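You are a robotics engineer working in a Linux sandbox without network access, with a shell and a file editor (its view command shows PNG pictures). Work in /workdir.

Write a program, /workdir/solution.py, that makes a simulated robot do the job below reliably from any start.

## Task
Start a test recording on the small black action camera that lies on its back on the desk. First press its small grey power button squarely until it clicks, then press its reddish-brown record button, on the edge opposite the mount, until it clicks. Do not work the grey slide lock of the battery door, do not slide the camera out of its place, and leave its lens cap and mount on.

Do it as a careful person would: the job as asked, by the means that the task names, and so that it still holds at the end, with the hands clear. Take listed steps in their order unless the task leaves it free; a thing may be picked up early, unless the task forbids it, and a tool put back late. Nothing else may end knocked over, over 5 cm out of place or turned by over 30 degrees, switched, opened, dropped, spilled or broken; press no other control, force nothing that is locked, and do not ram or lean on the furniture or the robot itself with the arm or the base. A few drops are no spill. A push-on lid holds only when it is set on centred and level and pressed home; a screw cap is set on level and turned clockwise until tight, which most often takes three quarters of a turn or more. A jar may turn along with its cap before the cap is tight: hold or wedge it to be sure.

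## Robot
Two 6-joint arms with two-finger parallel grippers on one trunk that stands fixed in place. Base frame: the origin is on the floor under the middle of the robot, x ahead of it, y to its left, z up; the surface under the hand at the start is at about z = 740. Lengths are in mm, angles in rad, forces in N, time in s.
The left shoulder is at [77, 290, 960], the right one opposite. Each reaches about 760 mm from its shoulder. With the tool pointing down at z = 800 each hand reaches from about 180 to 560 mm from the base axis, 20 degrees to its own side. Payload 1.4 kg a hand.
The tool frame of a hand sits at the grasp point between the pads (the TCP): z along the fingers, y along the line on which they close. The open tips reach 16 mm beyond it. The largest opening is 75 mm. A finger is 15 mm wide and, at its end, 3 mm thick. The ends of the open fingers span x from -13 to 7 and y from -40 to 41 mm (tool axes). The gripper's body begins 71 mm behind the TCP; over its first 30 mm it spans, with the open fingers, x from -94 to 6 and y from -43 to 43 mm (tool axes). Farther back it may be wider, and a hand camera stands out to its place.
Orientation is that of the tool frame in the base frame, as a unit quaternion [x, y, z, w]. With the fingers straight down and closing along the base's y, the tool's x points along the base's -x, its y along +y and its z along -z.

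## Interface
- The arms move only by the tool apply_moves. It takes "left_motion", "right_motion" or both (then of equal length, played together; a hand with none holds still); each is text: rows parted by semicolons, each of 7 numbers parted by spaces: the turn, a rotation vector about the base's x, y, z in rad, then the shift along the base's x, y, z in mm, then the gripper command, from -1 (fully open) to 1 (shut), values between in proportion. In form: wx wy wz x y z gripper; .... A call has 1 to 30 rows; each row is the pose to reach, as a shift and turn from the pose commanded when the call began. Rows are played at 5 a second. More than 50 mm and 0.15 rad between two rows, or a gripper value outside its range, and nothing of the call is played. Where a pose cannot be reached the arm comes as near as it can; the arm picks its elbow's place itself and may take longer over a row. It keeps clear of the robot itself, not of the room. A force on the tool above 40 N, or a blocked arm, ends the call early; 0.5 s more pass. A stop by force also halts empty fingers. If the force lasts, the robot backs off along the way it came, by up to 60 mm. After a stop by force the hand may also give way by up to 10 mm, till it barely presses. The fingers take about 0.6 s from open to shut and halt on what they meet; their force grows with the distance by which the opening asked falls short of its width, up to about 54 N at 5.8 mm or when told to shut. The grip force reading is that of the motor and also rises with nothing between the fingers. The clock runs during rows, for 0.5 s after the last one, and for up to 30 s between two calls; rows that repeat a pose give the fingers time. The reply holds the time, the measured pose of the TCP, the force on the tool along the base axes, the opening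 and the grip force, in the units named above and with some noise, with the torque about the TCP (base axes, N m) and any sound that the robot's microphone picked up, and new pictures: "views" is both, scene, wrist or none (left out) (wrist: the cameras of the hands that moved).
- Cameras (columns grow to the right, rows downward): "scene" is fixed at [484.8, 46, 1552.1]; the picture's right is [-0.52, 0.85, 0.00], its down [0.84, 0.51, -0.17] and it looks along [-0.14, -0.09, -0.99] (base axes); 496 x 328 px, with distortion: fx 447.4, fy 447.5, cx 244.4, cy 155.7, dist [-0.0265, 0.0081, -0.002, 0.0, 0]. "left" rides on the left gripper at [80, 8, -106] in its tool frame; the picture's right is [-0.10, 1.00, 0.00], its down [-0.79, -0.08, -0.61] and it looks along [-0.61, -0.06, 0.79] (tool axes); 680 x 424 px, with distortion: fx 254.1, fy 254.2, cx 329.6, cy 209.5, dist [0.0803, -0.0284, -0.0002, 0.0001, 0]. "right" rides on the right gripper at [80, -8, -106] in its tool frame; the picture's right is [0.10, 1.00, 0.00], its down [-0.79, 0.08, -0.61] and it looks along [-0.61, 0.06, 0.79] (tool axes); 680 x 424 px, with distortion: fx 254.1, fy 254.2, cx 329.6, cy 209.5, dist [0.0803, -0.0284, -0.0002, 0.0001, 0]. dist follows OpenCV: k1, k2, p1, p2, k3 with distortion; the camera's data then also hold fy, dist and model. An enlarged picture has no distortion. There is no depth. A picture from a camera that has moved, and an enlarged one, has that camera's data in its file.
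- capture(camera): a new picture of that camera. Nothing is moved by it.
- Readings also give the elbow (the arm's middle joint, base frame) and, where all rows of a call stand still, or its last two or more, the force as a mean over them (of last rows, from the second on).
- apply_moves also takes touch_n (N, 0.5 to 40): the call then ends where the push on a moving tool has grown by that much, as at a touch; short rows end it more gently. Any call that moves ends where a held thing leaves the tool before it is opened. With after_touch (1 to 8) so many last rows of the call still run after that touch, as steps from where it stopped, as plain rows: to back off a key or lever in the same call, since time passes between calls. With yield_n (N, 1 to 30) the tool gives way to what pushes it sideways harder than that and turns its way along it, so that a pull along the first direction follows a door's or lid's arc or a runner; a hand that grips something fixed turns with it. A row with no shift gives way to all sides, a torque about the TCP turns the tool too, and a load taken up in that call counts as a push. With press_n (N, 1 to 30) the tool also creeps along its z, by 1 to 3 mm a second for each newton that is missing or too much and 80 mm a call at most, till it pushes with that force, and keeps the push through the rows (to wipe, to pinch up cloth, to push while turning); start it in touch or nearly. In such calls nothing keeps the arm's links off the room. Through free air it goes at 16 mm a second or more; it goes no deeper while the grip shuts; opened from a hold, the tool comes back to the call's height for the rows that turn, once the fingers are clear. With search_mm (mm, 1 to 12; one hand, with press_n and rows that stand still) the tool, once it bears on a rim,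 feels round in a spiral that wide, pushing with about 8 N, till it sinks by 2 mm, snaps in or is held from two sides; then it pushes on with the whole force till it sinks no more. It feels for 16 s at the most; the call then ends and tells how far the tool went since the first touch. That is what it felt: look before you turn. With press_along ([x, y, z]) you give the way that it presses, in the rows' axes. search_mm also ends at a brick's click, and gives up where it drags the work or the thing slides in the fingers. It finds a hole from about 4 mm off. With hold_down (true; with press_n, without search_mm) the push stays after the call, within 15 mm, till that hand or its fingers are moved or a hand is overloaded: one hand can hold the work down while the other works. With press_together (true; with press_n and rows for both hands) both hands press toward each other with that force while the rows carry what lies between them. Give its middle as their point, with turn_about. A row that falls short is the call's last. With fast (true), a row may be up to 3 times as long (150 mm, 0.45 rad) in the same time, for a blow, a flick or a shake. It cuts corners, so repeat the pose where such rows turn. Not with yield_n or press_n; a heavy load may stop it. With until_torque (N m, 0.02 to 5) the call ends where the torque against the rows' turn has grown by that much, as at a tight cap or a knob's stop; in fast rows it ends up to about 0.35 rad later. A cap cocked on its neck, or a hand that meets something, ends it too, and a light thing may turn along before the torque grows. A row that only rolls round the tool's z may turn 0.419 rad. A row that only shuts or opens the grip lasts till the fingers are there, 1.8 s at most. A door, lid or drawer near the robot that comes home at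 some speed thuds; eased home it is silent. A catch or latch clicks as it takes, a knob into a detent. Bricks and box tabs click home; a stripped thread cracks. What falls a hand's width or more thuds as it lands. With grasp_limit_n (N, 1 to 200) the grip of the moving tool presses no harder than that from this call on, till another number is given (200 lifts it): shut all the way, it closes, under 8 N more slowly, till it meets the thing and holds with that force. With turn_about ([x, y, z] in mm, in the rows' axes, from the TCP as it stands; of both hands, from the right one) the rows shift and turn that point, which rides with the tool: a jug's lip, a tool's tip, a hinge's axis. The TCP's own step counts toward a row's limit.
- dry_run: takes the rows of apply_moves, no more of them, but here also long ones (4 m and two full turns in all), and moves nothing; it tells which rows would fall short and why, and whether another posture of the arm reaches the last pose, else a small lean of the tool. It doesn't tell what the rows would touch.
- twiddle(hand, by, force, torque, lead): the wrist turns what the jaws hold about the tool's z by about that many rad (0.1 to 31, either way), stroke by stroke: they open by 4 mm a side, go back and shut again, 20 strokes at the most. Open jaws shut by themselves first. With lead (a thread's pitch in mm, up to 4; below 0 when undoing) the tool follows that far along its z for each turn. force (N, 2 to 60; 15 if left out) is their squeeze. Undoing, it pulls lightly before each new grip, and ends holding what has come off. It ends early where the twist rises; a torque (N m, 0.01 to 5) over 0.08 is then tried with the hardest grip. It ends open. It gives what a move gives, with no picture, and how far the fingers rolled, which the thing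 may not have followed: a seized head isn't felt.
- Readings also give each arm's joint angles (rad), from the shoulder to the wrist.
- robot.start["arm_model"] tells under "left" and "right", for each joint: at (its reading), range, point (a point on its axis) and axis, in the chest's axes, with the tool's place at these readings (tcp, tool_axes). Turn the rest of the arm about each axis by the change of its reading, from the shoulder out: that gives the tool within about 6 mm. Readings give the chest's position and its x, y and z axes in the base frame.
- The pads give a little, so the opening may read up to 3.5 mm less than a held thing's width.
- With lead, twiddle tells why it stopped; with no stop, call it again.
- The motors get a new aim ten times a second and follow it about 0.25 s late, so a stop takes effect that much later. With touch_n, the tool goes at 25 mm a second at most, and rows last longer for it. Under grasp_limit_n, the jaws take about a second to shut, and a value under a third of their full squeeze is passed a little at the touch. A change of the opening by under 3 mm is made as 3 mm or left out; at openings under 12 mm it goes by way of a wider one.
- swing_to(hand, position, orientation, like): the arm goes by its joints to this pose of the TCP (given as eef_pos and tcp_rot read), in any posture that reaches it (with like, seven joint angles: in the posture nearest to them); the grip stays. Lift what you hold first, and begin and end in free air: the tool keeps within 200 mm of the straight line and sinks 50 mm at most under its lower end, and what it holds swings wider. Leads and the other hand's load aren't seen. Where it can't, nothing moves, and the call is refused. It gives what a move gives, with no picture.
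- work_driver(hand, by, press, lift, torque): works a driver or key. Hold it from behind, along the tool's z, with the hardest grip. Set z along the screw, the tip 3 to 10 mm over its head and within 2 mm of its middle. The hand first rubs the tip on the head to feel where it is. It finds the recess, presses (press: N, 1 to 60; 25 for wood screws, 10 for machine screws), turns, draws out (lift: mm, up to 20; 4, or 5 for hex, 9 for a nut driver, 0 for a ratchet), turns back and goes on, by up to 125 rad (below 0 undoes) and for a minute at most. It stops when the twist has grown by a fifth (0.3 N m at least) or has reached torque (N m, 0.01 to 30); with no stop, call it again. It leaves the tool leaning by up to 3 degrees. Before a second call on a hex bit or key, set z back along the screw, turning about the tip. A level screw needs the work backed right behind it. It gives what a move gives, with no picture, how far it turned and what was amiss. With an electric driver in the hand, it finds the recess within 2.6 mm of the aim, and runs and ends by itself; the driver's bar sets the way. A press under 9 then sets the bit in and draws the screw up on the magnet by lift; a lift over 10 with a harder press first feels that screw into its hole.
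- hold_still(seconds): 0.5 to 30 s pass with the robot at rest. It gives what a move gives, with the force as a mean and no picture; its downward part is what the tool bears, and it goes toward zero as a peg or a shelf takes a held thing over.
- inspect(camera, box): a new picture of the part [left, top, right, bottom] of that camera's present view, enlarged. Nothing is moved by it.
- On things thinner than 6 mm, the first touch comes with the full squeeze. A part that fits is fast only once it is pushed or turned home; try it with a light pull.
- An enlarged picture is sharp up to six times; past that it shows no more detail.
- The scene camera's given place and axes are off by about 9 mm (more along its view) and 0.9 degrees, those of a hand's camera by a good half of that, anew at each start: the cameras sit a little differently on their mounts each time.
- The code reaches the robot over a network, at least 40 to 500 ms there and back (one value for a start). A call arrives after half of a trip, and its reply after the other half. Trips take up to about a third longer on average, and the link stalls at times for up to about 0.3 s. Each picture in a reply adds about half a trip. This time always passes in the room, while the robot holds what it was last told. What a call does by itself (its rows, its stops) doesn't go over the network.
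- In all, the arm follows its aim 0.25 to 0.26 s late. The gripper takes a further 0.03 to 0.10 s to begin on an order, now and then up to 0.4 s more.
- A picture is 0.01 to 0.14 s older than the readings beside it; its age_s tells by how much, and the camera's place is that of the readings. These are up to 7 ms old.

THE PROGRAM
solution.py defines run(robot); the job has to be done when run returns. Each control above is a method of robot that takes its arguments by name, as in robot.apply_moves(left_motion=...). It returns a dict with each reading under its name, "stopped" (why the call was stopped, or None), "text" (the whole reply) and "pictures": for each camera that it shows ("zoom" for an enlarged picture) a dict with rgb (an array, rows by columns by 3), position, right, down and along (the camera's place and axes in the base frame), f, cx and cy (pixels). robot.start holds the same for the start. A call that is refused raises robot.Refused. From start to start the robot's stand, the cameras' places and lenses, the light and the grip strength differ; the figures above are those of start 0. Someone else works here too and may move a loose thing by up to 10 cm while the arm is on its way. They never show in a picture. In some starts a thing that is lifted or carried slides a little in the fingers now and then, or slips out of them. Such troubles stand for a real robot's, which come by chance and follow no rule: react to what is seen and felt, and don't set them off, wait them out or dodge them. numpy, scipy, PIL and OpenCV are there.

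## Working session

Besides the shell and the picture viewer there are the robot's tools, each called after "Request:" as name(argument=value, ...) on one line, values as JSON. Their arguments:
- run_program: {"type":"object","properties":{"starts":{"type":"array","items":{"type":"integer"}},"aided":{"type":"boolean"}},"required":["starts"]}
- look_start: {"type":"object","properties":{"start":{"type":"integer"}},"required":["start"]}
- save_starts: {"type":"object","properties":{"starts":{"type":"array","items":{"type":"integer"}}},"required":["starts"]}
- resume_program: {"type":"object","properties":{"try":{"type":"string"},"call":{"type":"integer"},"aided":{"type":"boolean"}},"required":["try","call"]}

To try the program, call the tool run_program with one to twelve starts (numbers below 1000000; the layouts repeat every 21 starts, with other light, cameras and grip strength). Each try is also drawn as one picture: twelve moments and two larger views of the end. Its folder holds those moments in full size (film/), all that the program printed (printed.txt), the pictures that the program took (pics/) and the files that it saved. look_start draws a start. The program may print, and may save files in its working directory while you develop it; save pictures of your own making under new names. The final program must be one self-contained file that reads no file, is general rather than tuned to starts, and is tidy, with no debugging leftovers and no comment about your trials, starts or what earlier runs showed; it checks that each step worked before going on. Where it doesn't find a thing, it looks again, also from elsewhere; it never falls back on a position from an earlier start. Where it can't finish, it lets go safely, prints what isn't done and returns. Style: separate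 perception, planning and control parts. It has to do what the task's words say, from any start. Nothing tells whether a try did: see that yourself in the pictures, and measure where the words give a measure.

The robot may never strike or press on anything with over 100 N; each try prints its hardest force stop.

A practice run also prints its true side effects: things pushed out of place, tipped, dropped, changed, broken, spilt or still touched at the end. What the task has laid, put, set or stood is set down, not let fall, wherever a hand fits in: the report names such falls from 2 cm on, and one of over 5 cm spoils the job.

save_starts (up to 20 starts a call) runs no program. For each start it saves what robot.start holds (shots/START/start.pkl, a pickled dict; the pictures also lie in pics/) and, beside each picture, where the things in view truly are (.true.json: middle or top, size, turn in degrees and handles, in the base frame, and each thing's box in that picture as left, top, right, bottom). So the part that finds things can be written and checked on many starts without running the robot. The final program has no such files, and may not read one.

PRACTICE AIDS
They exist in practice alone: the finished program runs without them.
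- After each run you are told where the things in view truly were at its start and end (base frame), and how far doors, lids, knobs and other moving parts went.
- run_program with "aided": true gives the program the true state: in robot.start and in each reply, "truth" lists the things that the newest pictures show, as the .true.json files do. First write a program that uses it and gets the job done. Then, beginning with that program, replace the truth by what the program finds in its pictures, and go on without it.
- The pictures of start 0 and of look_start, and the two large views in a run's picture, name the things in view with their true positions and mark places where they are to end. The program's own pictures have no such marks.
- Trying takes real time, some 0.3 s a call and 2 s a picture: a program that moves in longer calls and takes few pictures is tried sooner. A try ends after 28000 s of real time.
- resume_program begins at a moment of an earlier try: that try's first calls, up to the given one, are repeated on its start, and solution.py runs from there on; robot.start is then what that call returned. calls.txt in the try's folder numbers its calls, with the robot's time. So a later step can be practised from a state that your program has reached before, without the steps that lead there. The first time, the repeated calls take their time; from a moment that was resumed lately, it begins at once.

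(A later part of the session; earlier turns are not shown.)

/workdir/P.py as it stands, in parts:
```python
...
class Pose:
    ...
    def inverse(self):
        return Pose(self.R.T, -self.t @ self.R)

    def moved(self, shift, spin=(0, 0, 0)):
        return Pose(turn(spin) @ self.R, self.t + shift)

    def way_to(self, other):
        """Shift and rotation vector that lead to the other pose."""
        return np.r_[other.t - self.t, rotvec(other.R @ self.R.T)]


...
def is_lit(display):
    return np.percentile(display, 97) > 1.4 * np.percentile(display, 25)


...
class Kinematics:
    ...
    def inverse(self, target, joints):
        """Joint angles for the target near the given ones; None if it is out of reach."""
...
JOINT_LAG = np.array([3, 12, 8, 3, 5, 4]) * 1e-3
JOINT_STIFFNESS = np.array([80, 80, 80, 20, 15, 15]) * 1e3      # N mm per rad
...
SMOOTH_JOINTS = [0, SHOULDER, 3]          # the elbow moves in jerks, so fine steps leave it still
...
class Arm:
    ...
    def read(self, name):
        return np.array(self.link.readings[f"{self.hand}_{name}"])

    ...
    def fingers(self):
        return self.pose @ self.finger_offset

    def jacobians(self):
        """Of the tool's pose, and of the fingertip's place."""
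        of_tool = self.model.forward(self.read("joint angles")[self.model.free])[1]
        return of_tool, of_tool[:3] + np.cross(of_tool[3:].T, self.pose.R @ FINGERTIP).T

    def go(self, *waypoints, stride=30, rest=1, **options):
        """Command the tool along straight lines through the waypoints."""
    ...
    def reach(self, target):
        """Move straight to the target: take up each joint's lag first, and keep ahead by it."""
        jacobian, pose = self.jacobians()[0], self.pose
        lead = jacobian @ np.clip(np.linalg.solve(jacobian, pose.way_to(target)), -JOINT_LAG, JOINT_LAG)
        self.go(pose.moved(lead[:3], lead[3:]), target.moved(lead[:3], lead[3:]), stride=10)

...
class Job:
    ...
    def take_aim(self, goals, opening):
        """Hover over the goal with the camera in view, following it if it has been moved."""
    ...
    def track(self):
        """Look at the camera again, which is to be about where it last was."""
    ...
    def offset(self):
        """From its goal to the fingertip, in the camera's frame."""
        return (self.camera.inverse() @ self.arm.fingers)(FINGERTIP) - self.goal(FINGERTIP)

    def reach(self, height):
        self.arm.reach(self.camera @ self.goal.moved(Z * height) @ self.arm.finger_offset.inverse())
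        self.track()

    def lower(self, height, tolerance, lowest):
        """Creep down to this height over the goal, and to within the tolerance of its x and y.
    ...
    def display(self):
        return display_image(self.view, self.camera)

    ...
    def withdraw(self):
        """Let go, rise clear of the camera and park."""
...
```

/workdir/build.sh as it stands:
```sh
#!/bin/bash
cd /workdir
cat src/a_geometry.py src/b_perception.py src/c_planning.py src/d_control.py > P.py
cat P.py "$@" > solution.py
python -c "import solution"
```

View /workdir/pics/013_start3.png

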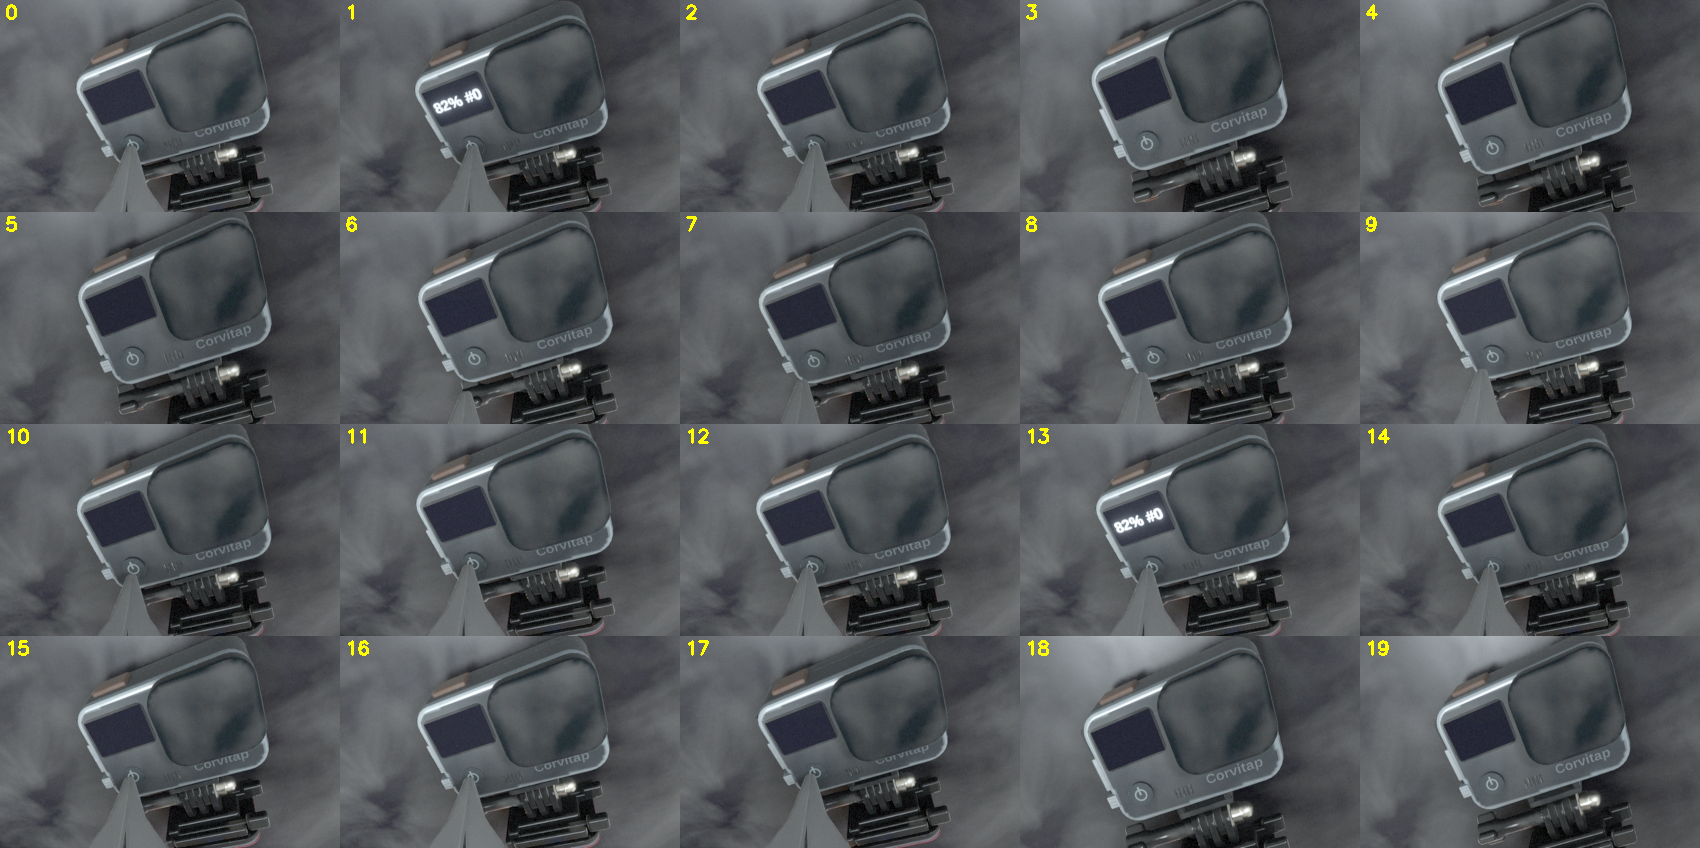

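View /workdir/pics/013_start2.png

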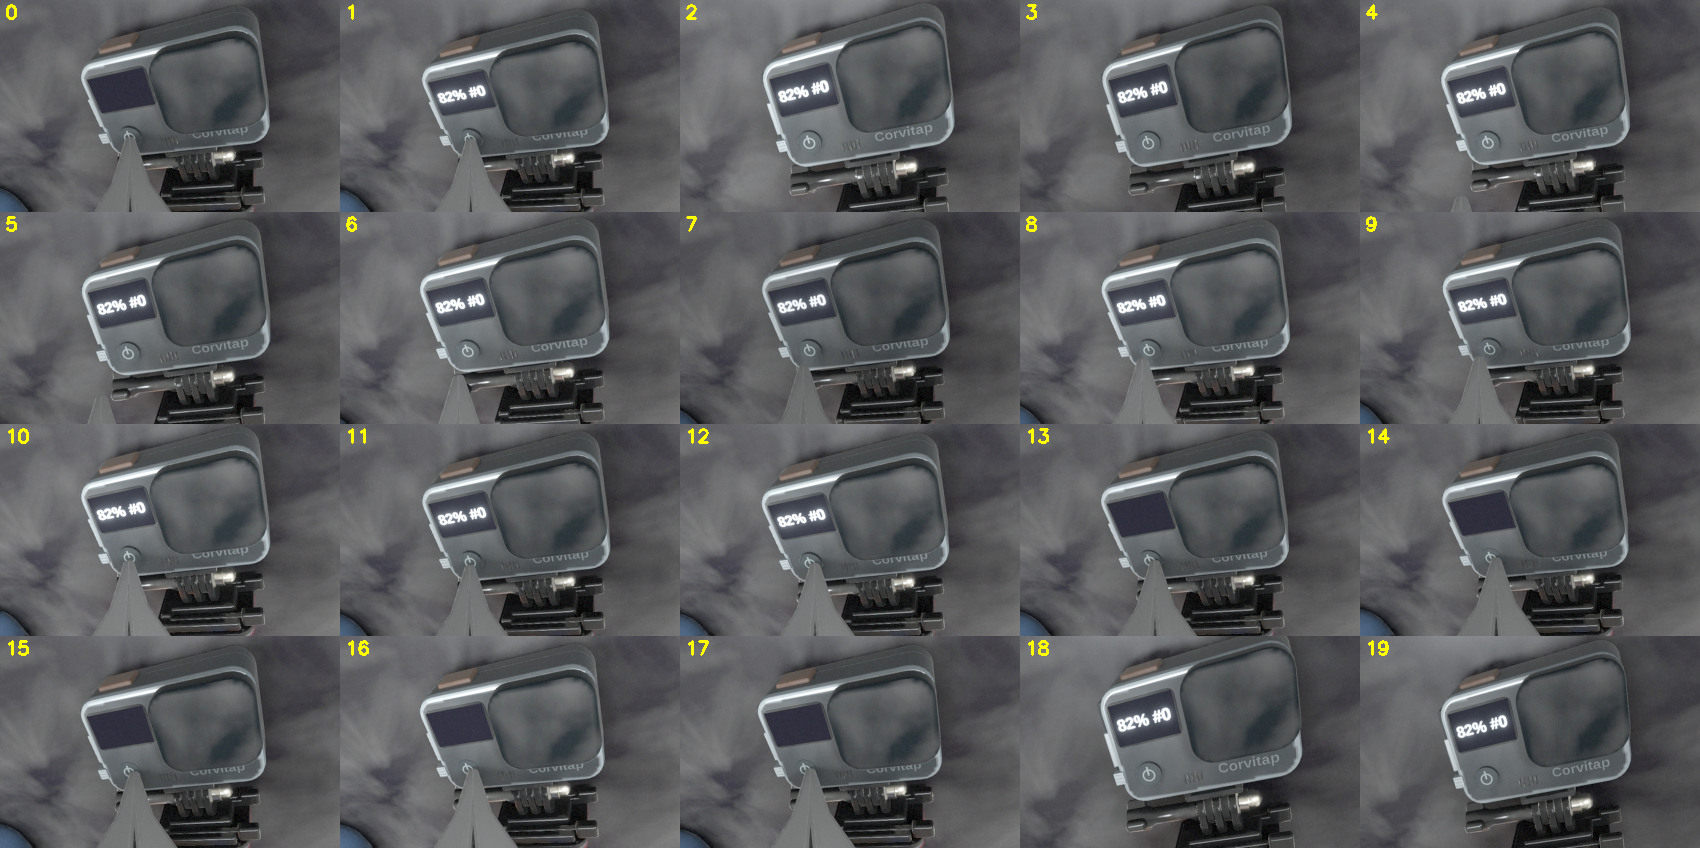

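```bash
cd /workdir && python - <<'E'
import pickle
st,log=pickle.load(open('runs/011_start3/log.pkl','rb'))
for i,(n,k,r) in enumerate(log):
    if r.get('heard') or 'click' in r['text']: print(i,n,r.get('heard'),[l for l in r['text'].split('\n') if 'click' in l])
print([ (n,sorted(r.keys())) for n,k,r in log if n=='inspect'][0])
print(log[-8][2]['text'])
E
cat runs/011_start3/trace.txt | cut -c1-170
cat > src/x_tap.py <<'E'


def tap(arm, shift, force, down, hold, up):
    of_tool, of_tip = arm.jacobians()
    steps = np.zeros(6)
    steps[SMOOTH_JOINTS] = np.linalg.solve(of_tip[:, SMOOTH_JOINTS], shift)
    load = of_tip.T @ force / JOINT_STIFFNESS
    angles = steps + load + np.sign(steps) * JOINT_LAG
    way = of_tool @ angles
    pose = arm.pose
    deep = pose.moved(way[:3], way[3:])
    clear = pose.moved(Z * 30)
    begin = arm.aim; w = begin.way_to(deep); w2 = deep.way_to(clear)
    rows = [begin.moved(w[:3] * k / down, w[3:] * k / down) for k in range(1, down + 1)] + [deep] * hold + [deep.moved(w2[:3] * k / up, w2[3:] * k / up) for k in range(1, up + 1)]
    arm.go(*rows, stride=49)
    return np.linalg.norm(w[:3])


def run(robot):
    np.set_printoptions(suppress=True, precision=1, linewidth=200)
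    j = Job(robot)
    heard = []
    call = j.link.call
    def logged(c, **k):
        r = call(c, **k)
        if r.get("heard"): heard.append((c[:3], r["heard"]))
        return r
    j.link.call = logged
    j.take_aim(power_goals, 0)
    lit = False
    for rep, (F, down, hold, up) in enumerate([(4, 2, 2, 2), (4, 4, 2, 2), (4, 1, 2, 2), (4, 8, 2, 4)] * 3):
        try:
            j.reach(42); j.reach(28); j.lower(4, (1.5, 1.5), lowest=1)
        except Setback as s:
            print("setback", s); j.reach(50); continue
        off = j.offset(); pre = list(heard); heard.clear(); was = bool(is_lit(j.display()))
        c0 = j.arm.fingers.inverse(); cam0 = j.camera
        d = tap(j.arm, j.camera.R @ -off, -F * j.camera.R[:, 2], down, hold, up)
        j.track(); now = bool(is_lit(j.display()))
        r = robot.capture(camera="left")
        t = [t for t in r["truth"] if t["name"] == "action camera"]
        print((F, down, hold, up), "gate", off, "pre", pre, "early" * (was != lit), "d %.0f" % d, "OK" if now != was else "NO TOGGLE", heard, j.offset(), t and (t[0].get("centre"), t[0].get("turn_deg", t[0].get("yaw"))))
        heard.clear(); lit = now
    j.withdraw()
E
./build.sh src/x_tap.py; python -c "
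import json,glob
print([t for t in json.load(open(sorted(glob.glob('shots/3/pics/*scene*.true.json'))[0])) if t['name']=='action camera'])" 
```

```text
49 apply_moves click ['heard: click']
('inspect', ['1.80 times; it has an f, cx and cy of its own', 'pictures', 'stopped', 'text'])
time: 54.5
left_eef_pos: [517.6, 21.5, 775.6]
left_tcp_rot: [0.03, 0.977, 0.015, 0.213]
left_contact_force: [5.5, -4.8, -0.5]
left_torque: [0.0, 0.07, 0.02]
left_width: 53.8
left_finger_force: 0.1
left_joint angles: [0.585, 1.045, 0.0, 1.079, 0.66, 1.815, 0.478]
left_elbow: [267.0, 163.1, 1092.1]
right_eef_pos: [301.1, -300.6, 977.4]
right_tcp_rot: [0.002, 1.0, 0.0, 0.0]
right_contact_force: [1.1, -0.1, -0.5]
right_torque: [-0.01, -0.02, -0.02]
right_width: 75.0
right_finger_force: 0.1
right_joint angles: [-0.003, 0.049, 0.0, 1.785, 1.307, 1.571, 0.0]
right_elbow: [93.2, -299.7, 1224.1]
left joints allow a turn about the tool's z of: [2.618, -1.571]
chest position: [-0.2, 0.2, 960.0]
chest axes: [[1.0, 0.0, 0.0], [0.0, 1.0, 0.0], [0.0, 0.0, 1.0]]
SEARCH [490.4  18.8 762.9]
FINGERS [ 2.9 -4.5 -7.5] [0.1 0.8 0.2]
tip [-2.3 -2.2 62.2] rot [0.  0.6 0.1] 0.97 [1.  1.  0.9 1.  1. ] F [ 6.7 -4.5  1. ] lead [ -3.6 -12.1  -0.5  -2.4   5.8  -8.1] lit 1.03
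AIM left 10 [502.4  20.7 778.1]
tip [ 1.   1.  42.9] rot [-0.2 -0.1 -0. ] 0.97 [1.  1.  0.9 1.  1. ] F [-0.9  0.2  0.5] lead [-0.6  8.3 -0.5  0.4  4.1 -1.5] lit 1.03
tip [ 0.2  0.  29.6] rot [ 0.1  0.1 -0.2] 0.96 [1.  1.  0.9 1.  1. ] F [-0.4 -0.2  2. ] lead [  2.1  10.9  14.4 -10.6   4.6   5.5] lit 1.03
tip [ 0.9  0.5 13.8] rot [ 0.4  1.  -0.1] 0.97 [1.  1.  0.9 1.  1. ] F [-6.6  3.6  0.3] lead [  0.    5.1   5.  -11.2   2.2   1.5] lit 1.03
tip [ 2.8 -0.8 10.3] rot [0.2 0.7 0. ] 0.97 [1.  1.  0.9 1.  1. ] F [0.2 0.2 1. ] lead [ 0.3 14.8 -0.1  1.4  0.7 -0. ] lit 1.03
tip [0.8 0.3 4.9] rot [ 0.5  1.2 -0.1] 0.97 [1.  1.  0.9 1.  1. ] F [2.3 0.  1.6] lead [ 1.3 16.9 -5.7  9.1  1.3  3. ] lit 1.03
LOWERED 4 [0.8 0.3 4.9]
tip [-0.2  0.1 -0.3] rot [ 0.9  1.6 -0. ] 0.96 [1.  0.6 0.9 1.  1. ] F [-5.1  2.6  2.2] lead [ 1.1 15.6 -0.8 -5.8  1.5 -1.4] lit 2.80
LOWERED 0 [-0.2  0.1 -0.3]
tip [-1.   0.5 62. ] rot [ 0.   0.3 -0.1] 0.97 [1.  1.  0.9 1.  1. ] F [-0.8 -0.3 -2.4] lead [  1.9 -20.5   3.7  -4.5  -4.2   5.5] lit 2.88
tip [-3.7 -1.9 61.8] rot [-0.  -0.  -0.1] 0.93 [0.7 1.  1.  1.  1. ] F [ 4.6 -3.6 -0.3] lead [ -3.9 -12.9  -3.3  -1.1   3.1  -8.9] lit 2.76
AIM left 22 [495.5  20.9 775.9]
tip [-2.   0.7 49.7] rot [0.6 0.6 0.2] 0.93 [0.8 1.  1.  1.  1. ] F [-3.8  2.5  0. ] lead [-4.2 10.6 -5.9 -7.5 -3.7 -7.5] lit 2.76 ncc 0.99
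tip [-0.9 -0.  39.5] rot [-0.3  0.2  0.2] 0.95 [0.8 1.  1.  1.  1. ] F [ 0.9 -1.3  0.9] lead [-2.6  4.4  5.6 -6.  -1.2 -7.9] lit 2.63 ncc 0.99
tip [ 0.1 -0.  26.8] rot [-0.3  0.4  0.4] 0.97 [0.9 1.  1.  1.  1. ] F [-3.1  1.5  0. ] lead [-3.5 14.8 -7.5  1.2 -2.4 -2.1] lit 2.72 ncc 1.00
tip [-0.3  0.6 20.2] rot [-0.3  0.3  0.4] 0.98 [1. 1. 1. 1. 1.] F [-6.4  4.5  1.2] lead [ -3.4  18.5 -13.7   5.5  -2.2  -1. ] lit 2.79 ncc 1.00
tip [ 1.5 -0.9 17.1] rot [-0.5  0.   0.6] 0.99 [1. 1. 1. 1. 1.] F [-0.4 -0.2  1.1] lead [-1.8 18.3  1.8 -2.6 -2.6 -3.1] lit 2.84 ncc 0.99
tip [-1.3  0.4 12.5] rot [-0.2  0.5  0.5] 0.96 [1.  1.  0.9 1.  1. ] F [ 0.7 -0.2  1.2] lead [-2.1 18.6 -8.7  9.1 -1.4  0.1] lit 2.83 ncc 0.99
LOWERED 15.5 [-1.3  0.4 12.5]
tip [-3.8  1.4  1.9] rot [0.1 1.3 0.5] 0.95 [1.  1.  0.8 1.  1. ] F [-4.7  2.7  0.4] lead [-3.  12.7 -6.5 -9.9 -1.8 -0.6] lit 2.88 ncc 0.97
tip [ 1.7 -2.   0.2] rot [-0.6  0.2  0.7] 0.95 [1.  1.  0.8 1.  1. ] F [ 5.5 -4.8 -0.5] lead [-4.2 10.2  1.1 -5.2 -3.  -3.5] lit 2.91 ncc 0.93
LOWERED 0 [ 1.7 -2.   0.2]
HEARD click
PINCH 5 w 46.2 f 8.3 click True
tip [-0.8  1.3 59.9] rot [ 0.5  0.3 -0.1] 0.93 [0.8 1.  0.9 1.  1. ] F [ 2.8 -2.2 -1.6] lead [  2.4  -6.9 -32.6  26.3   7.6  -4.2] lit 2.72 ncc 0.20Traceback (most recent call last):
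  File "<string>", line 3, in <module>
    print([t for t in json.load(open(sorted(glob.glob('shots/3/pics/*scene*.true.json'))[0])) if t['name']=='action camera'])
                                                                                                 ~^^^^^^^^
TypeError: string indices must be integers, not 'str'
```

```bash
cd /workdir && python -c "
import json,glob
d=json.load(open(sorted(glob.glob('shots/3/pics/*scene*.true.json'))[0]))
print(type(d), list(d)[:5])
for k,v in d.items():
    if isinstance(v,list): print([t for t in v if isinstance(t,dict) and t.get('name') in ('action camera','camera power button')])
"
```

```text
<class 'dict'> ['time_s', 'things']
[{'name': 'camera power button', 'centre': [520.0, 42.0, 768.0], 'handles': [[520.0, 42.0, 769.0]], 'moves': 'slides', 'axis': [0.0, 0.07, -1.0], 'now': -0.0, 'shut_open': [0.0, 1.0], 'box': [213, 244, 219, 251]}, {'name': 'action camera', 'centre': [499.0, 34.0, 757.0], 'size': [66.0, 48.0, 31.0], 'yaw': -3.0, 'tilt': 4, 'foot_top_z': [740.0, 774.0], 'box': [200, 224, 243, 258]}]
```

Request:
run_program(starts=[3,2,1], aided=true)

```text
start 3: the program ran to its end; ended at 193 s after 195 calls; force stops 0; side effects: none; picture: runs/014_start3/film.png
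truly, at the start (base frame, mm): camera power button middle [520.0, 42.0, 768.0], slid to -0.0 (shut 0.0, open 1.0); camera record button middle [515.0, 9.0, 752.0], slid to -0.0 (shut 0.0, open 1.0); fitted adhesive base middle [502.0, 88.0, 758.0], turned -6.0 degrees; mount buckle middle [503.0, 81.0, 757.0], turned to 0.0 degrees (shut 0.0, open 50.0); black lens cap middle [483.0, 26.0, 771.0], turned -3.0 degrees; tilting camera mount middle [501.0, 66.0, 756.0], turned -3.0 degrees; action camera middle [499.0, 34.0, 757.0], turned -3.0 degrees; mount thumb screw middle [524.0, 68.0, 757.0], turned to 0.0 degrees (shut 0.0, open 180.0); camera battery door middle [533.0, 31.0, 754.0], turned to 0.2 degrees (shut 0.0, open 90.0); black storage case zip middle [570.0, -245.0, 767.0], slid to 0.0 (shut 104.0, open 0.0); blue storage case zip middle [635.0, 107.0, 766.0], slid to 104.0 (shut 104.0, open 0.0); housing buckle middle [645.0, -131.0, 757.0], turned to 0.0 degrees (shut 0.0, open -50.0); parcel scale tare button middle [584.0, 365.0, 759.0], slid to -0.0 (shut 0.0, open 2.0); housing thumb screw middle [650.0, -105.0, 757.0], turned to 0.0 degrees (shut 0.0, open 180.0); black storage case middle [643.0, -284.0, 758.0], turned -80.0 degrees; blue storage case lid middle [704.0, 154.0, 799.0], turned to -0.0 degrees (shut 0.0, open 180.0)
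truly, at the end (base frame, mm): camera power button middle [519.0, 42.0, 768.0], slid to -0.0 (shut 0.0, open 1.0); camera record button middle [514.0, 9.0, 752.0], slid to -0.0 (shut 0.0, open 1.0); black storage case zip middle [570.0, -245.0, 767.0], slid to 0.0 (shut 104.0, open 0.0); parcel scale tare button middle [584.0, 365.0, 759.0], slid to -0.0 (shut 0.0, open 2.0); fitted adhesive base middle [501.0, 87.0, 758.0], turned -6.0 degrees; mount buckle middle [502.0, 81.0, 757.0], turned to 0.1 degrees (shut 0.0, open 50.0); tilting camera mount middle [500.0, 66.0, 756.0], turned -3.0 degrees; black lens cap middle [482.0, 26.0, 771.0], turned -3.0 degrees; mount thumb screw middle [523.0, 67.0, 757.0], turned to 0.0 degrees (shut 0.0, open 180.0); action camera middle [498.0, 34.0, 757.0], turned -3.0 degrees; battery door slide lock middle [532.0, 41.0, 766.0], slid to -0.0 (shut 0.0, open 5.0); black storage case middle [643.0, -284.0, 758.0], turned -80.0 degrees; camera battery door middle [532.0, 31.0, 754.0], turned to 0.2 degrees (shut 0.0, open 90.0); steel pin middle [651.0, -322.0, 747.0], turned -70.0 degrees; blue storage case zip middle [635.0, 107.0, 766.0], slid to 104.0 (shut 104.0, open 0.0); contents leaflet middle [664.0, -227.0, 740.0], its own corners [[612.0, -189.0, 740.0], [611.0, -263.0, 740.0], [716.0, -264.0, 740.0], [717.0, -190.0, 741.0]], 100% lying open
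truly, parts that move: camera power button slides from 0 (shut) to 1 (open) mm: -0 at the start, -0 to -0 on the way, -0 at the end; camera record button slides from 0 (shut) to 1 (open) mm: -0 at the start, -0 to -0 on the way, -0 at the end; mount buckle turns from 0 (shut) to 50 (open) degrees: 0 at the start, 0 to 0.1 on the way, 0.1 at the end; mount thumb screw turns from 0 (shut) to 180 (open) degrees: 0 at the start, 0 to 0 on the way, 0 at the end; camera battery door turns from 0 (shut) to 90 (open) degrees: 0.2 at the start, 0.2 to 0.2 on the way, 0.2 at the end; black storage case zip slides from 104 (shut) to 0 (open) mm: 0 at the start, 0 to 0 on the way, 0 at the end; blue storage case zip slides from 104 (shut) to 0 (open) mm: 104 at the start, 104 to 104 on the way, 104 at the end; housing buckle turns from 0 (shut) to -50 (open) degrees: 0 at the start, 0 to 0 on the way, 0 at the end
(4, 2, 2, 2) gate [ 0.9 -0.1  5.1] pre []  d 24 NO TOGGLE [('app', 'click, click')] [-3.7  3.8 19.8] ([499.0, 34.0, 757.0], -3.0)
(4, 4, 2, 2) gate [-0.5  0.1  4.1] pre []  d 26 NO TOGGLE [('app', 'click')] [-6.3  4.5 18.2] ([499.0, 34.0, 757.0], -3.0)
(4, 1, 2, 2) gate [-0.5  0.4  1.7] pre []  d 21 OK [('app', 'click')] [-6.7  4.  17. ] ([499.0, 34.0, 757.0], -3.0)
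(4, 8, 2, 4) gate [0.1 0.4 2.9] pre []  d 22 NO TOGGLE [('app', 'click, click')] [-4.9  5.  20.8] ([499.0, 34.0, 757.0], -3.0)
(4, 2, 2, 2) gate [ 0.9 -0.1  0.1] pre []  d 11 OK [('app', 'click')] [-4.2  2.8 15.7] ([499.0, 34.0, 757.0], -3.0)
(4, 4, 2, 2) gate [ 0.7 -0.2  4.8] pre []  d 23 NO TOGGLE [('app', 'click')] [-4.9  4.  20.6] ([498.0, 34.0, 757.0], -3.0)
setback the fingers did not get to their place
(4, 8, 2, 4) gate [-0.1  0.1  3.8] pre []  d 23 OK [('app', 'click')] [-3.7  3.2 23.3] ([498.0, 34.0, 757.0], -3.0)
(4, 2, 2, 2) gate [-0.1  0.   3.1] pre []  d 25 OK [('app', 'click')] [-6.7  4.6 17.1] ([498.0, 34.0, 757.0], -3.0)
(4, 4, 2, 2) gate [-0.7  0.5  2.7] pre []  d 24 OK [('app', 'click')] [-5.   3.4 22.5] ([498.0, 34.0, 757.0], -3.0)
(4, 1, 2, 2) gate [0.3 0.4 4. ] pre []  d 25 OK [('app', 'click')] [-3.9  4.  17.9] ([498.0, 34.0, 757.0], -3.0)
(4, 8, 2, 4) gate [-0.8 -0.3  2.9] pre []  d 24 OK [('app', 'click')] [-4.3  4.2 20.3] ([498.0, 34.0, 757.0], -3.0)

start 2: the program ran to its end; ended at 195 s after 202 calls; force stops 0; side effects: none; picture: runs/014_start2/film.png
truly, at the start (base frame, mm): black lens cap middle [533.0, 26.0, 771.0], turned -3.0 degrees; black storage case zip middle [620.0, -245.0, 767.0], slid to 0.0 (shut 104.0, open 0.0); action camera middle [549.0, 34.0, 757.0], turned -3.0 degrees; fitted adhesive base middle [552.0, 88.0, 758.0], turned -6.0 degrees; mount buckle middle [553.0, 81.0, 757.0], turned to 0.0 degrees (shut 0.0, open 50.0); tilting camera mount middle [551.0, 66.0, 756.0], turned -3.0 degrees; mount thumb screw middle [574.0, 68.0, 757.0], turned to 0.0 degrees (shut 0.0, open 180.0); housing buckle middle [695.0, -131.0, 757.0], turned to 0.0 degrees (shut 0.0, open -50.0); housing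 thumb screw middle [700.0, -105.0, 757.0], turned to 0.0 degrees (shut 0.0, open 180.0); black storage case middle [693.0, -284.0, 758.0], turned -80.0 degrees; contents leaflet middle [714.0, -227.0, 740.0], its own corners [[662.0, -189.0, 740.0], [661.0, -263.0, 740.0], [766.0, -264.0, 740.0], [767.0, -190.0, 741.0]], 100% lying open; steel pin middle [701.0, -322.0, 747.0], turned -70.0 degrees; grey lens cloth middle [728.0, -122.0, 741.0], its own corners [[678.0, -53.0, 741.0], [672.0, -186.0, 743.0], [777.0, -191.0, 742.0], [784.0, -57.0, 741.0]], 100% lying open; clear cloth sleeve middle [728.0, -117.0, 741.0]; clear dive housing middle [732.0, -112.0, 764.0], turned -78.0 degrees; housing latch middle [731.0, -69.0, 754.0], turned to -0.0 degrees (shut 0.0, open 80.0)
truly, at the end (base frame, mm): camera power button middle [570.0, 42.0, 768.0], slid to -0.0 (shut 0.0, open 1.0); camera record button middle [564.0, 8.0, 752.0], slid to -0.0 (shut 0.0, open 1.0); black storage case zip middle [620.0, -245.0, 767.0], slid to 0.0 (shut 104.0, open 0.0); fitted adhesive base middle [551.0, 87.0, 758.0], turned -7.0 degrees; mount buckle middle [553.0, 81.0, 757.0], turned to 0.1 degrees (shut 0.0, open 50.0); parcel scale tare button middle [634.0, 365.0, 759.0], slid to -0.0 (shut 0.0, open 2.0); tilting camera mount middle [550.0, 66.0, 756.0], turned -4.0 degrees; black lens cap middle [532.0, 26.0, 771.0], turned -4.0 degrees; mount thumb screw middle [573.0, 67.0, 757.0], turned to 0.0 degrees (shut 0.0, open 180.0); action camera middle [548.0, 33.0, 757.0], turned -4.0 degrees; battery door slide lock middle [582.0, 40.0, 766.0], slid to -0.0 (shut 0.0, open 5.0); camera battery door middle [582.0, 31.0, 754.0], turned to 0.2 degrees (shut 0.0, open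 90.0)
truly, parts that move: black storage case zip slides from 104 (shut) to 0 (open) mm: 0 at the start, 0 to 0 on the way, 0 at the end; mount buckle turns from 0 (shut) to 50 (open) degrees: 0 at the start, 0 to 0.1 on the way, 0.1 at the end; mount thumb screw turns from 0 (shut) to 180 (open) degrees: 0 at the start, 0 to 0 on the way, 0 at the end; housing buckle turns from 0 (shut) to -50 (open) degrees: 0 at the start, 0 to 0 on the way, 0 at the end; housing thumb screw turns from 0 (shut) to 180 (open) degrees: 0 at the start, 0 to 0 on the way, 0 at the end; housing latch turns from 0 (shut) to 80 (open) degrees: -0 at the start, -0 to -0 on the way, -0 at the end; parcel scale tare button slides from 0 (shut) to 2 (open) mm: -0 at the start, -0 to -0 on the way, -0 at the end; camera power button slides from 0 (shut) to 1 (open) mm: -0 at the start, -0 to -0 on the way, -0 at the end
(4, 2, 2, 2) gate [0.5 0.1 5. ] pre []  d 30 OK [('app', 'click')] [-3.6  3.3 20.9] ([549.0, 34.0, 757.0], -3.0)
(4, 4, 2, 2) gate [-0.5  0.4  4.8] pre []  d 28 OK [('app', 'click')] [-7.8  4.5 15.5] ([549.0, 34.0, 757.0], -3.0)
(4, 1, 2, 2) gate [ 0.4 -0.3  2.7] pre []  d 30 OK [('app', 'click')] [-6.2  4.2 12.9] ([548.0, 34.0, 757.0], -3.0)
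(4, 8, 2, 4) gate [-0.6 -0.   4. ] pre []  d 29 OK [('app', 'click')] [-2.2  2.3 22.5] ([548.0, 34.0, 757.0], -3.0)
(4, 2, 2, 2) gate [ 0.6 -0.1 -0.5] pre []  d 15 NO TOGGLE [('app', 'click, click')] [-3.3  3.  18.5] ([548.0, 34.0, 757.0], -3.0)
(4, 4, 2, 2) gate [-0.3  1.2  3.7] pre []  d 28 OK [('app', 'click')] [-5.   5.1 18.9] ([548.0, 34.0, 757.0], -3.0)
(4, 1, 2, 2) gate [-1.   0.1 -0.4] pre []  d 13 NO TOGGLE [('app', 'click')] [-6.4  3.5 13.7] ([548.0, 34.0, 757.0], -3.0)
(4, 8, 2, 4) gate [-0.3 -0.2  4.4] pre []  d 28 OK [('app', 'click')] [-3.5  4.1 21.7] ([548.0, 34.0, 757.0], -3.0)
(4, 2, 2, 2) gate [-0.2  0.   2.6] pre []  d 29 OK [('app', 'click')] [-3.6  3.5 21.1] ([548.0, 34.0, 757.0], -3.0)
(4, 4, 2, 2) gate [-0.9  0.6  3.5] pre []  d 27 OK [('app', 'click')] [-8.   4.6 16.1] ([548.0, 34.0, 757.0], -3.0)
(4, 1, 2, 2) gate [-0.2  0.9  3.4] pre []  d 28 OK [('app', 'click')] [-5.1  4.  18.7] ([548.0, 34.0, 757.0], -3.0)
(4, 8, 2, 4) gate [-0.9  0.2  1.5] pre []  d 25 NO TOGGLE [('app', 'click')] [-3.5  3.9 20.4] ([548.0, 33.0, 757.0], -4.0)

start 1: the program ran to its end; ended at 247 s after 210 calls; force stops 0; side effects: none; picture: runs/014_start1/film.png
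truly, at the start (base frame, mm): camera power button middle [570.0, 92.0, 768.0], slid to -0.0 (shut 0.0, open 1.0); camera record button middle [565.0, 59.0, 752.0], slid to -0.0 (shut 0.0, open 1.0); black lens cap middle [533.0, 76.0, 771.0], turned -3.0 degrees; fitted adhesive base middle [552.0, 138.0, 758.0], turned -6.0 degrees; mount buckle middle [553.0, 131.0, 757.0], turned to 0.0 degrees (shut 0.0, open 50.0); tilting camera mount middle [551.0, 116.0, 756.0], turned -3.0 degrees; action camera middle [549.0, 84.0, 757.0], turned -3.0 degrees; mount thumb screw middle [574.0, 118.0, 757.0], turned to 0.0 degrees (shut 0.0, open 180.0); blue storage case zip middle [685.0, 157.0, 766.0], slid to 104.0 (shut 104.0, open 0.0); black storage case zip middle [620.0, -195.0, 767.0], slid to 0.0 (shut 104.0, open 0.0); parcel scale tare button middle [634.0, 415.0, 759.0], slid to -0.0 (shut 0.0, open 2.0); blue storage case lid middle [754.0, 204.0, 799.0], turned to -0.0 degrees (shut 0.0, open 180.0); blue storage case middle [753.0, 204.0, 758.0], turned -94.0 degrees; housing buckle middle [695.0, -81.0, 757.0], turned to 0.0 degrees (shut 0.0, open -50.0); housing thumb screw middle [700.0, -55.0, 757.0], turned to 0.0 degrees (shut 0.0, open 180.0); housing latch middle [731.0, -19.0, 754.0], turned to -0.0 degrees (shut 0.0, open 80.0)
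truly, at the end (base frame, mm): camera power button middle [570.0, 92.0, 768.0], slid to -0.0 (shut 0.0, open 1.0); camera record button middle [564.0, 58.0, 752.0], slid to -0.0 (shut 0.0, open 1.0); fitted adhesive base middle [552.0, 137.0, 758.0], turned -6.0 degrees; mount buckle middle [553.0, 131.0, 757.0], turned to 0.1 degrees (shut 0.0, open 50.0); tilting camera mount middle [551.0, 116.0, 756.0], turned -3.0 degrees; black lens cap middle [533.0, 76.0, 771.0], turned -3.0 degrees; action camera middle [549.0, 83.0, 757.0], turned -3.0 degrees; mount thumb screw middle [574.0, 117.0, 757.0], turned to 0.0 degrees (shut 0.0, open 180.0); black storage case zip middle [620.0, -195.0, 767.0], slid to 0.0 (shut 104.0, open 0.0); battery door slide lock middle [582.0, 91.0, 766.0], slid to -0.0 (shut 0.0, open 5.0); parcel scale tare button middle [634.0, 415.0, 759.0], slid to -0.0 (shut 0.0, open 2.0); camera battery door middle [583.0, 81.0, 754.0], turned to 0.2 degrees (shut 0.0, open 90.0)
truly, parts that move: camera power button slides from 0 (shut) to 1 (open) mm: -0 at the start, -0 to -0 on the way, -0 at the end; camera record button slides from 0 (shut) to 1 (open) mm: -0 at the start, -0 to -0 on the way, -0 at the end; mount buckle turns from 0 (shut) to 50 (open) degrees: 0 at the start, 0 to 0.1 on the way, 0.1 at the end; mount thumb screw turns from 0 (shut) to 180 (open) degrees: 0 at the start, 0 to 0 on the way, 0 at the end; blue storage case zip slides from 104 (shut) to 0 (open) mm: 104 at the start, 104 to 104 on the way, 104 at the end; black storage case zip slides from 104 (shut) to 0 (open) mm: 0 at the start, 0 to 0 on the way, 0 at the end; parcel scale tare button slides from 0 (shut) to 2 (open) mm: -0 at the start, -0 to -0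 on the way, -0 at the end; blue storage case lid turns from 0 (shut) to 180 (open) degrees: -0 at the start, -0 to -0 on the way, -0 at the end
(4, 2, 2, 2) gate [-0.6  0.3  4.6] pre []  d 25 OK [('app', 'click')] [-6.4  3.  17. ] ([549.0, 84.0, 757.0], -3.0)
(4, 4, 2, 2) gate [-0.2  0.6  3.8] pre []  d 25 OK [('app', 'click')] [-6.4  3.7 14.3] ([549.0, 84.0, 757.0], -3.0)
(4, 1, 2, 2) gate [-0.3  0.4  2.4] pre []  d 23 OK [('app', 'click')] [-3.6  3.1 20.8] ([549.0, 84.0, 757.0], -3.0)
(4, 8, 2, 4) gate [-0.   0.8  4.4] pre []  d 27 OK [('app', 'click')] [-3.8  3.3 20.8] ([549.0, 84.0, 757.0], -3.0)
(4, 2, 2, 2) gate [-0.3  0.1  4.2] pre []  d 26 OK [('app', 'click')] [-5.3  2.9 16.7] ([549.0, 84.0, 757.0], -3.0)
(4, 4, 2, 2) gate [ 0.5 -0.2  4.8] pre []  d 26 NO TOGGLE [('app', 'click')] [-4.   2.6 18.5] ([549.0, 84.0, 757.0], -3.0)
(4, 1, 2, 2) gate [0.2 0.9 0.7] pre []  d 23 OK [('app', 'click')] [-5.2  3.7 16.6] ([549.0, 84.0, 757.0], -3.0)
(4, 8, 2, 4) gate [-1.   0.2  0.3] pre []  d 23 NO TOGGLE [('app', 'click')] [-3.6  3.8 20. ] ([549.0, 84.0, 757.0], -3.0)
(4, 2, 2, 2) gate [-0.9 -0.3  0.6] pre []  d 24 OK [('app', 'click')] [-4.2  1.9 20.1] ([549.0, 84.0, 757.0], -3.0)
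(4, 4, 2, 2) gate [0.2 1.4 3.3] pre []  d 24 NO TOGGLE [('app', 'click')] [-4.3  4.1 19.5] ([549.0, 83.0, 757.0], -3.0)
(4, 1, 2, 2) gate [-1.2  0.1  3.1] pre []  d 25 OK [('app', 'click')] [-4.8  2.2 19.6] ([548.0, 83.0, 757.0], -3.0)
(4, 8, 2, 4) gate [-0.9  0.1  2. ] pre []  d 25 NO TOGGLE [('app', 'click, click')] [-3.5  3.  22.3] ([549.0, 83.0, 757.0], -3.0)
```

```bash
cd /workdir && cat > src/x_tap.py <<'E'


def tap_down(arm, shift, force, down):
    of_tool, of_tip = arm.jacobians()
    steps = np.zeros(6)
    steps[SMOOTH_JOINTS] = np.linalg.solve(of_tip[:, SMOOTH_JOINTS], shift)
    load = of_tip.T @ force / JOINT_STIFFNESS
    angles = steps + load + np.sign(steps) * JOINT_LAG
    way = of_tool @ angles
    deep = arm.pose.moved(way[:3], way[3:])
    begin = arm.aim; w = begin.way_to(deep)
    arm.go(*[begin.moved(w[:3] * k / down, w[3:] * k / down) for k in range(1, down + 1)], stride=49)
    return np.linalg.norm(w[:3])


def tap_up(arm, pose, up):
    of_tool, of_tip = arm.jacobians()
    q = np.linalg.solve(of_tool, np.r_[0, 0, 15, 0, 0, 0])
    way = of_tool @ (q + np.sign(q) * JOINT_LAG)
    begin = arm.aim; w = begin.way_to(pose.moved(way[:3], way[3:]))
    n = max(up, int(np.linalg.norm(w[:3]) / 49) + 1)
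    arm.go(*[begin.moved(w[:3] * k / n, w[3:] * k / n) for k in range(1, n + 1)], stride=49)
    return n


def run(robot):
    np.set_printoptions(suppress=True, precision=1, linewidth=200)
    j = Job(robot)
    heard = []
    call = j.link.call
    def logged(c, **k):
        r = call(c, **k)
        if r.get("heard"): heard.append(r["heard"].count("click"))
        return r
    j.link.call = logged
    def look():
        j.track(); h = sum(heard); heard.clear()
        return int(is_lit(j.display())), h
    j.take_aim(power_goals, 0)
    for rep, (F, down, up) in enumerate([(4, 1, 1), (6.5, 1, 1), (4, 1, 5), (4, 4, 1)] * 4):
        try:
            j.reach(28); j.lower(7, (1.5, 1.5), lowest=1)
        except Setback as s:
            print("setback", s); j.reach(50); continue
        off = j.offset(); a = int(is_lit(j.display())); heard.clear(); pose = j.arm.pose
        d = tap_down(j.arm, j.camera.R @ -off, -F * j.camera.R[:, 2], down)
        b, hb = look(); o2 = j.offset(); f = j.arm.read("contact_force")[2]
        n = tap_up(j.arm, pose, up)
        c, hc = look()
        print((F, down, n), off, o2, "F %.0f" % f, "down", "ok" if a != b else "BAD", hb, "up", "ok" if b == c else "BAD", hc, j.offset())
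        j.reach(45)
    j.withdraw()
E
./build.sh src/x_tap.py
```

```text
(no output)
```

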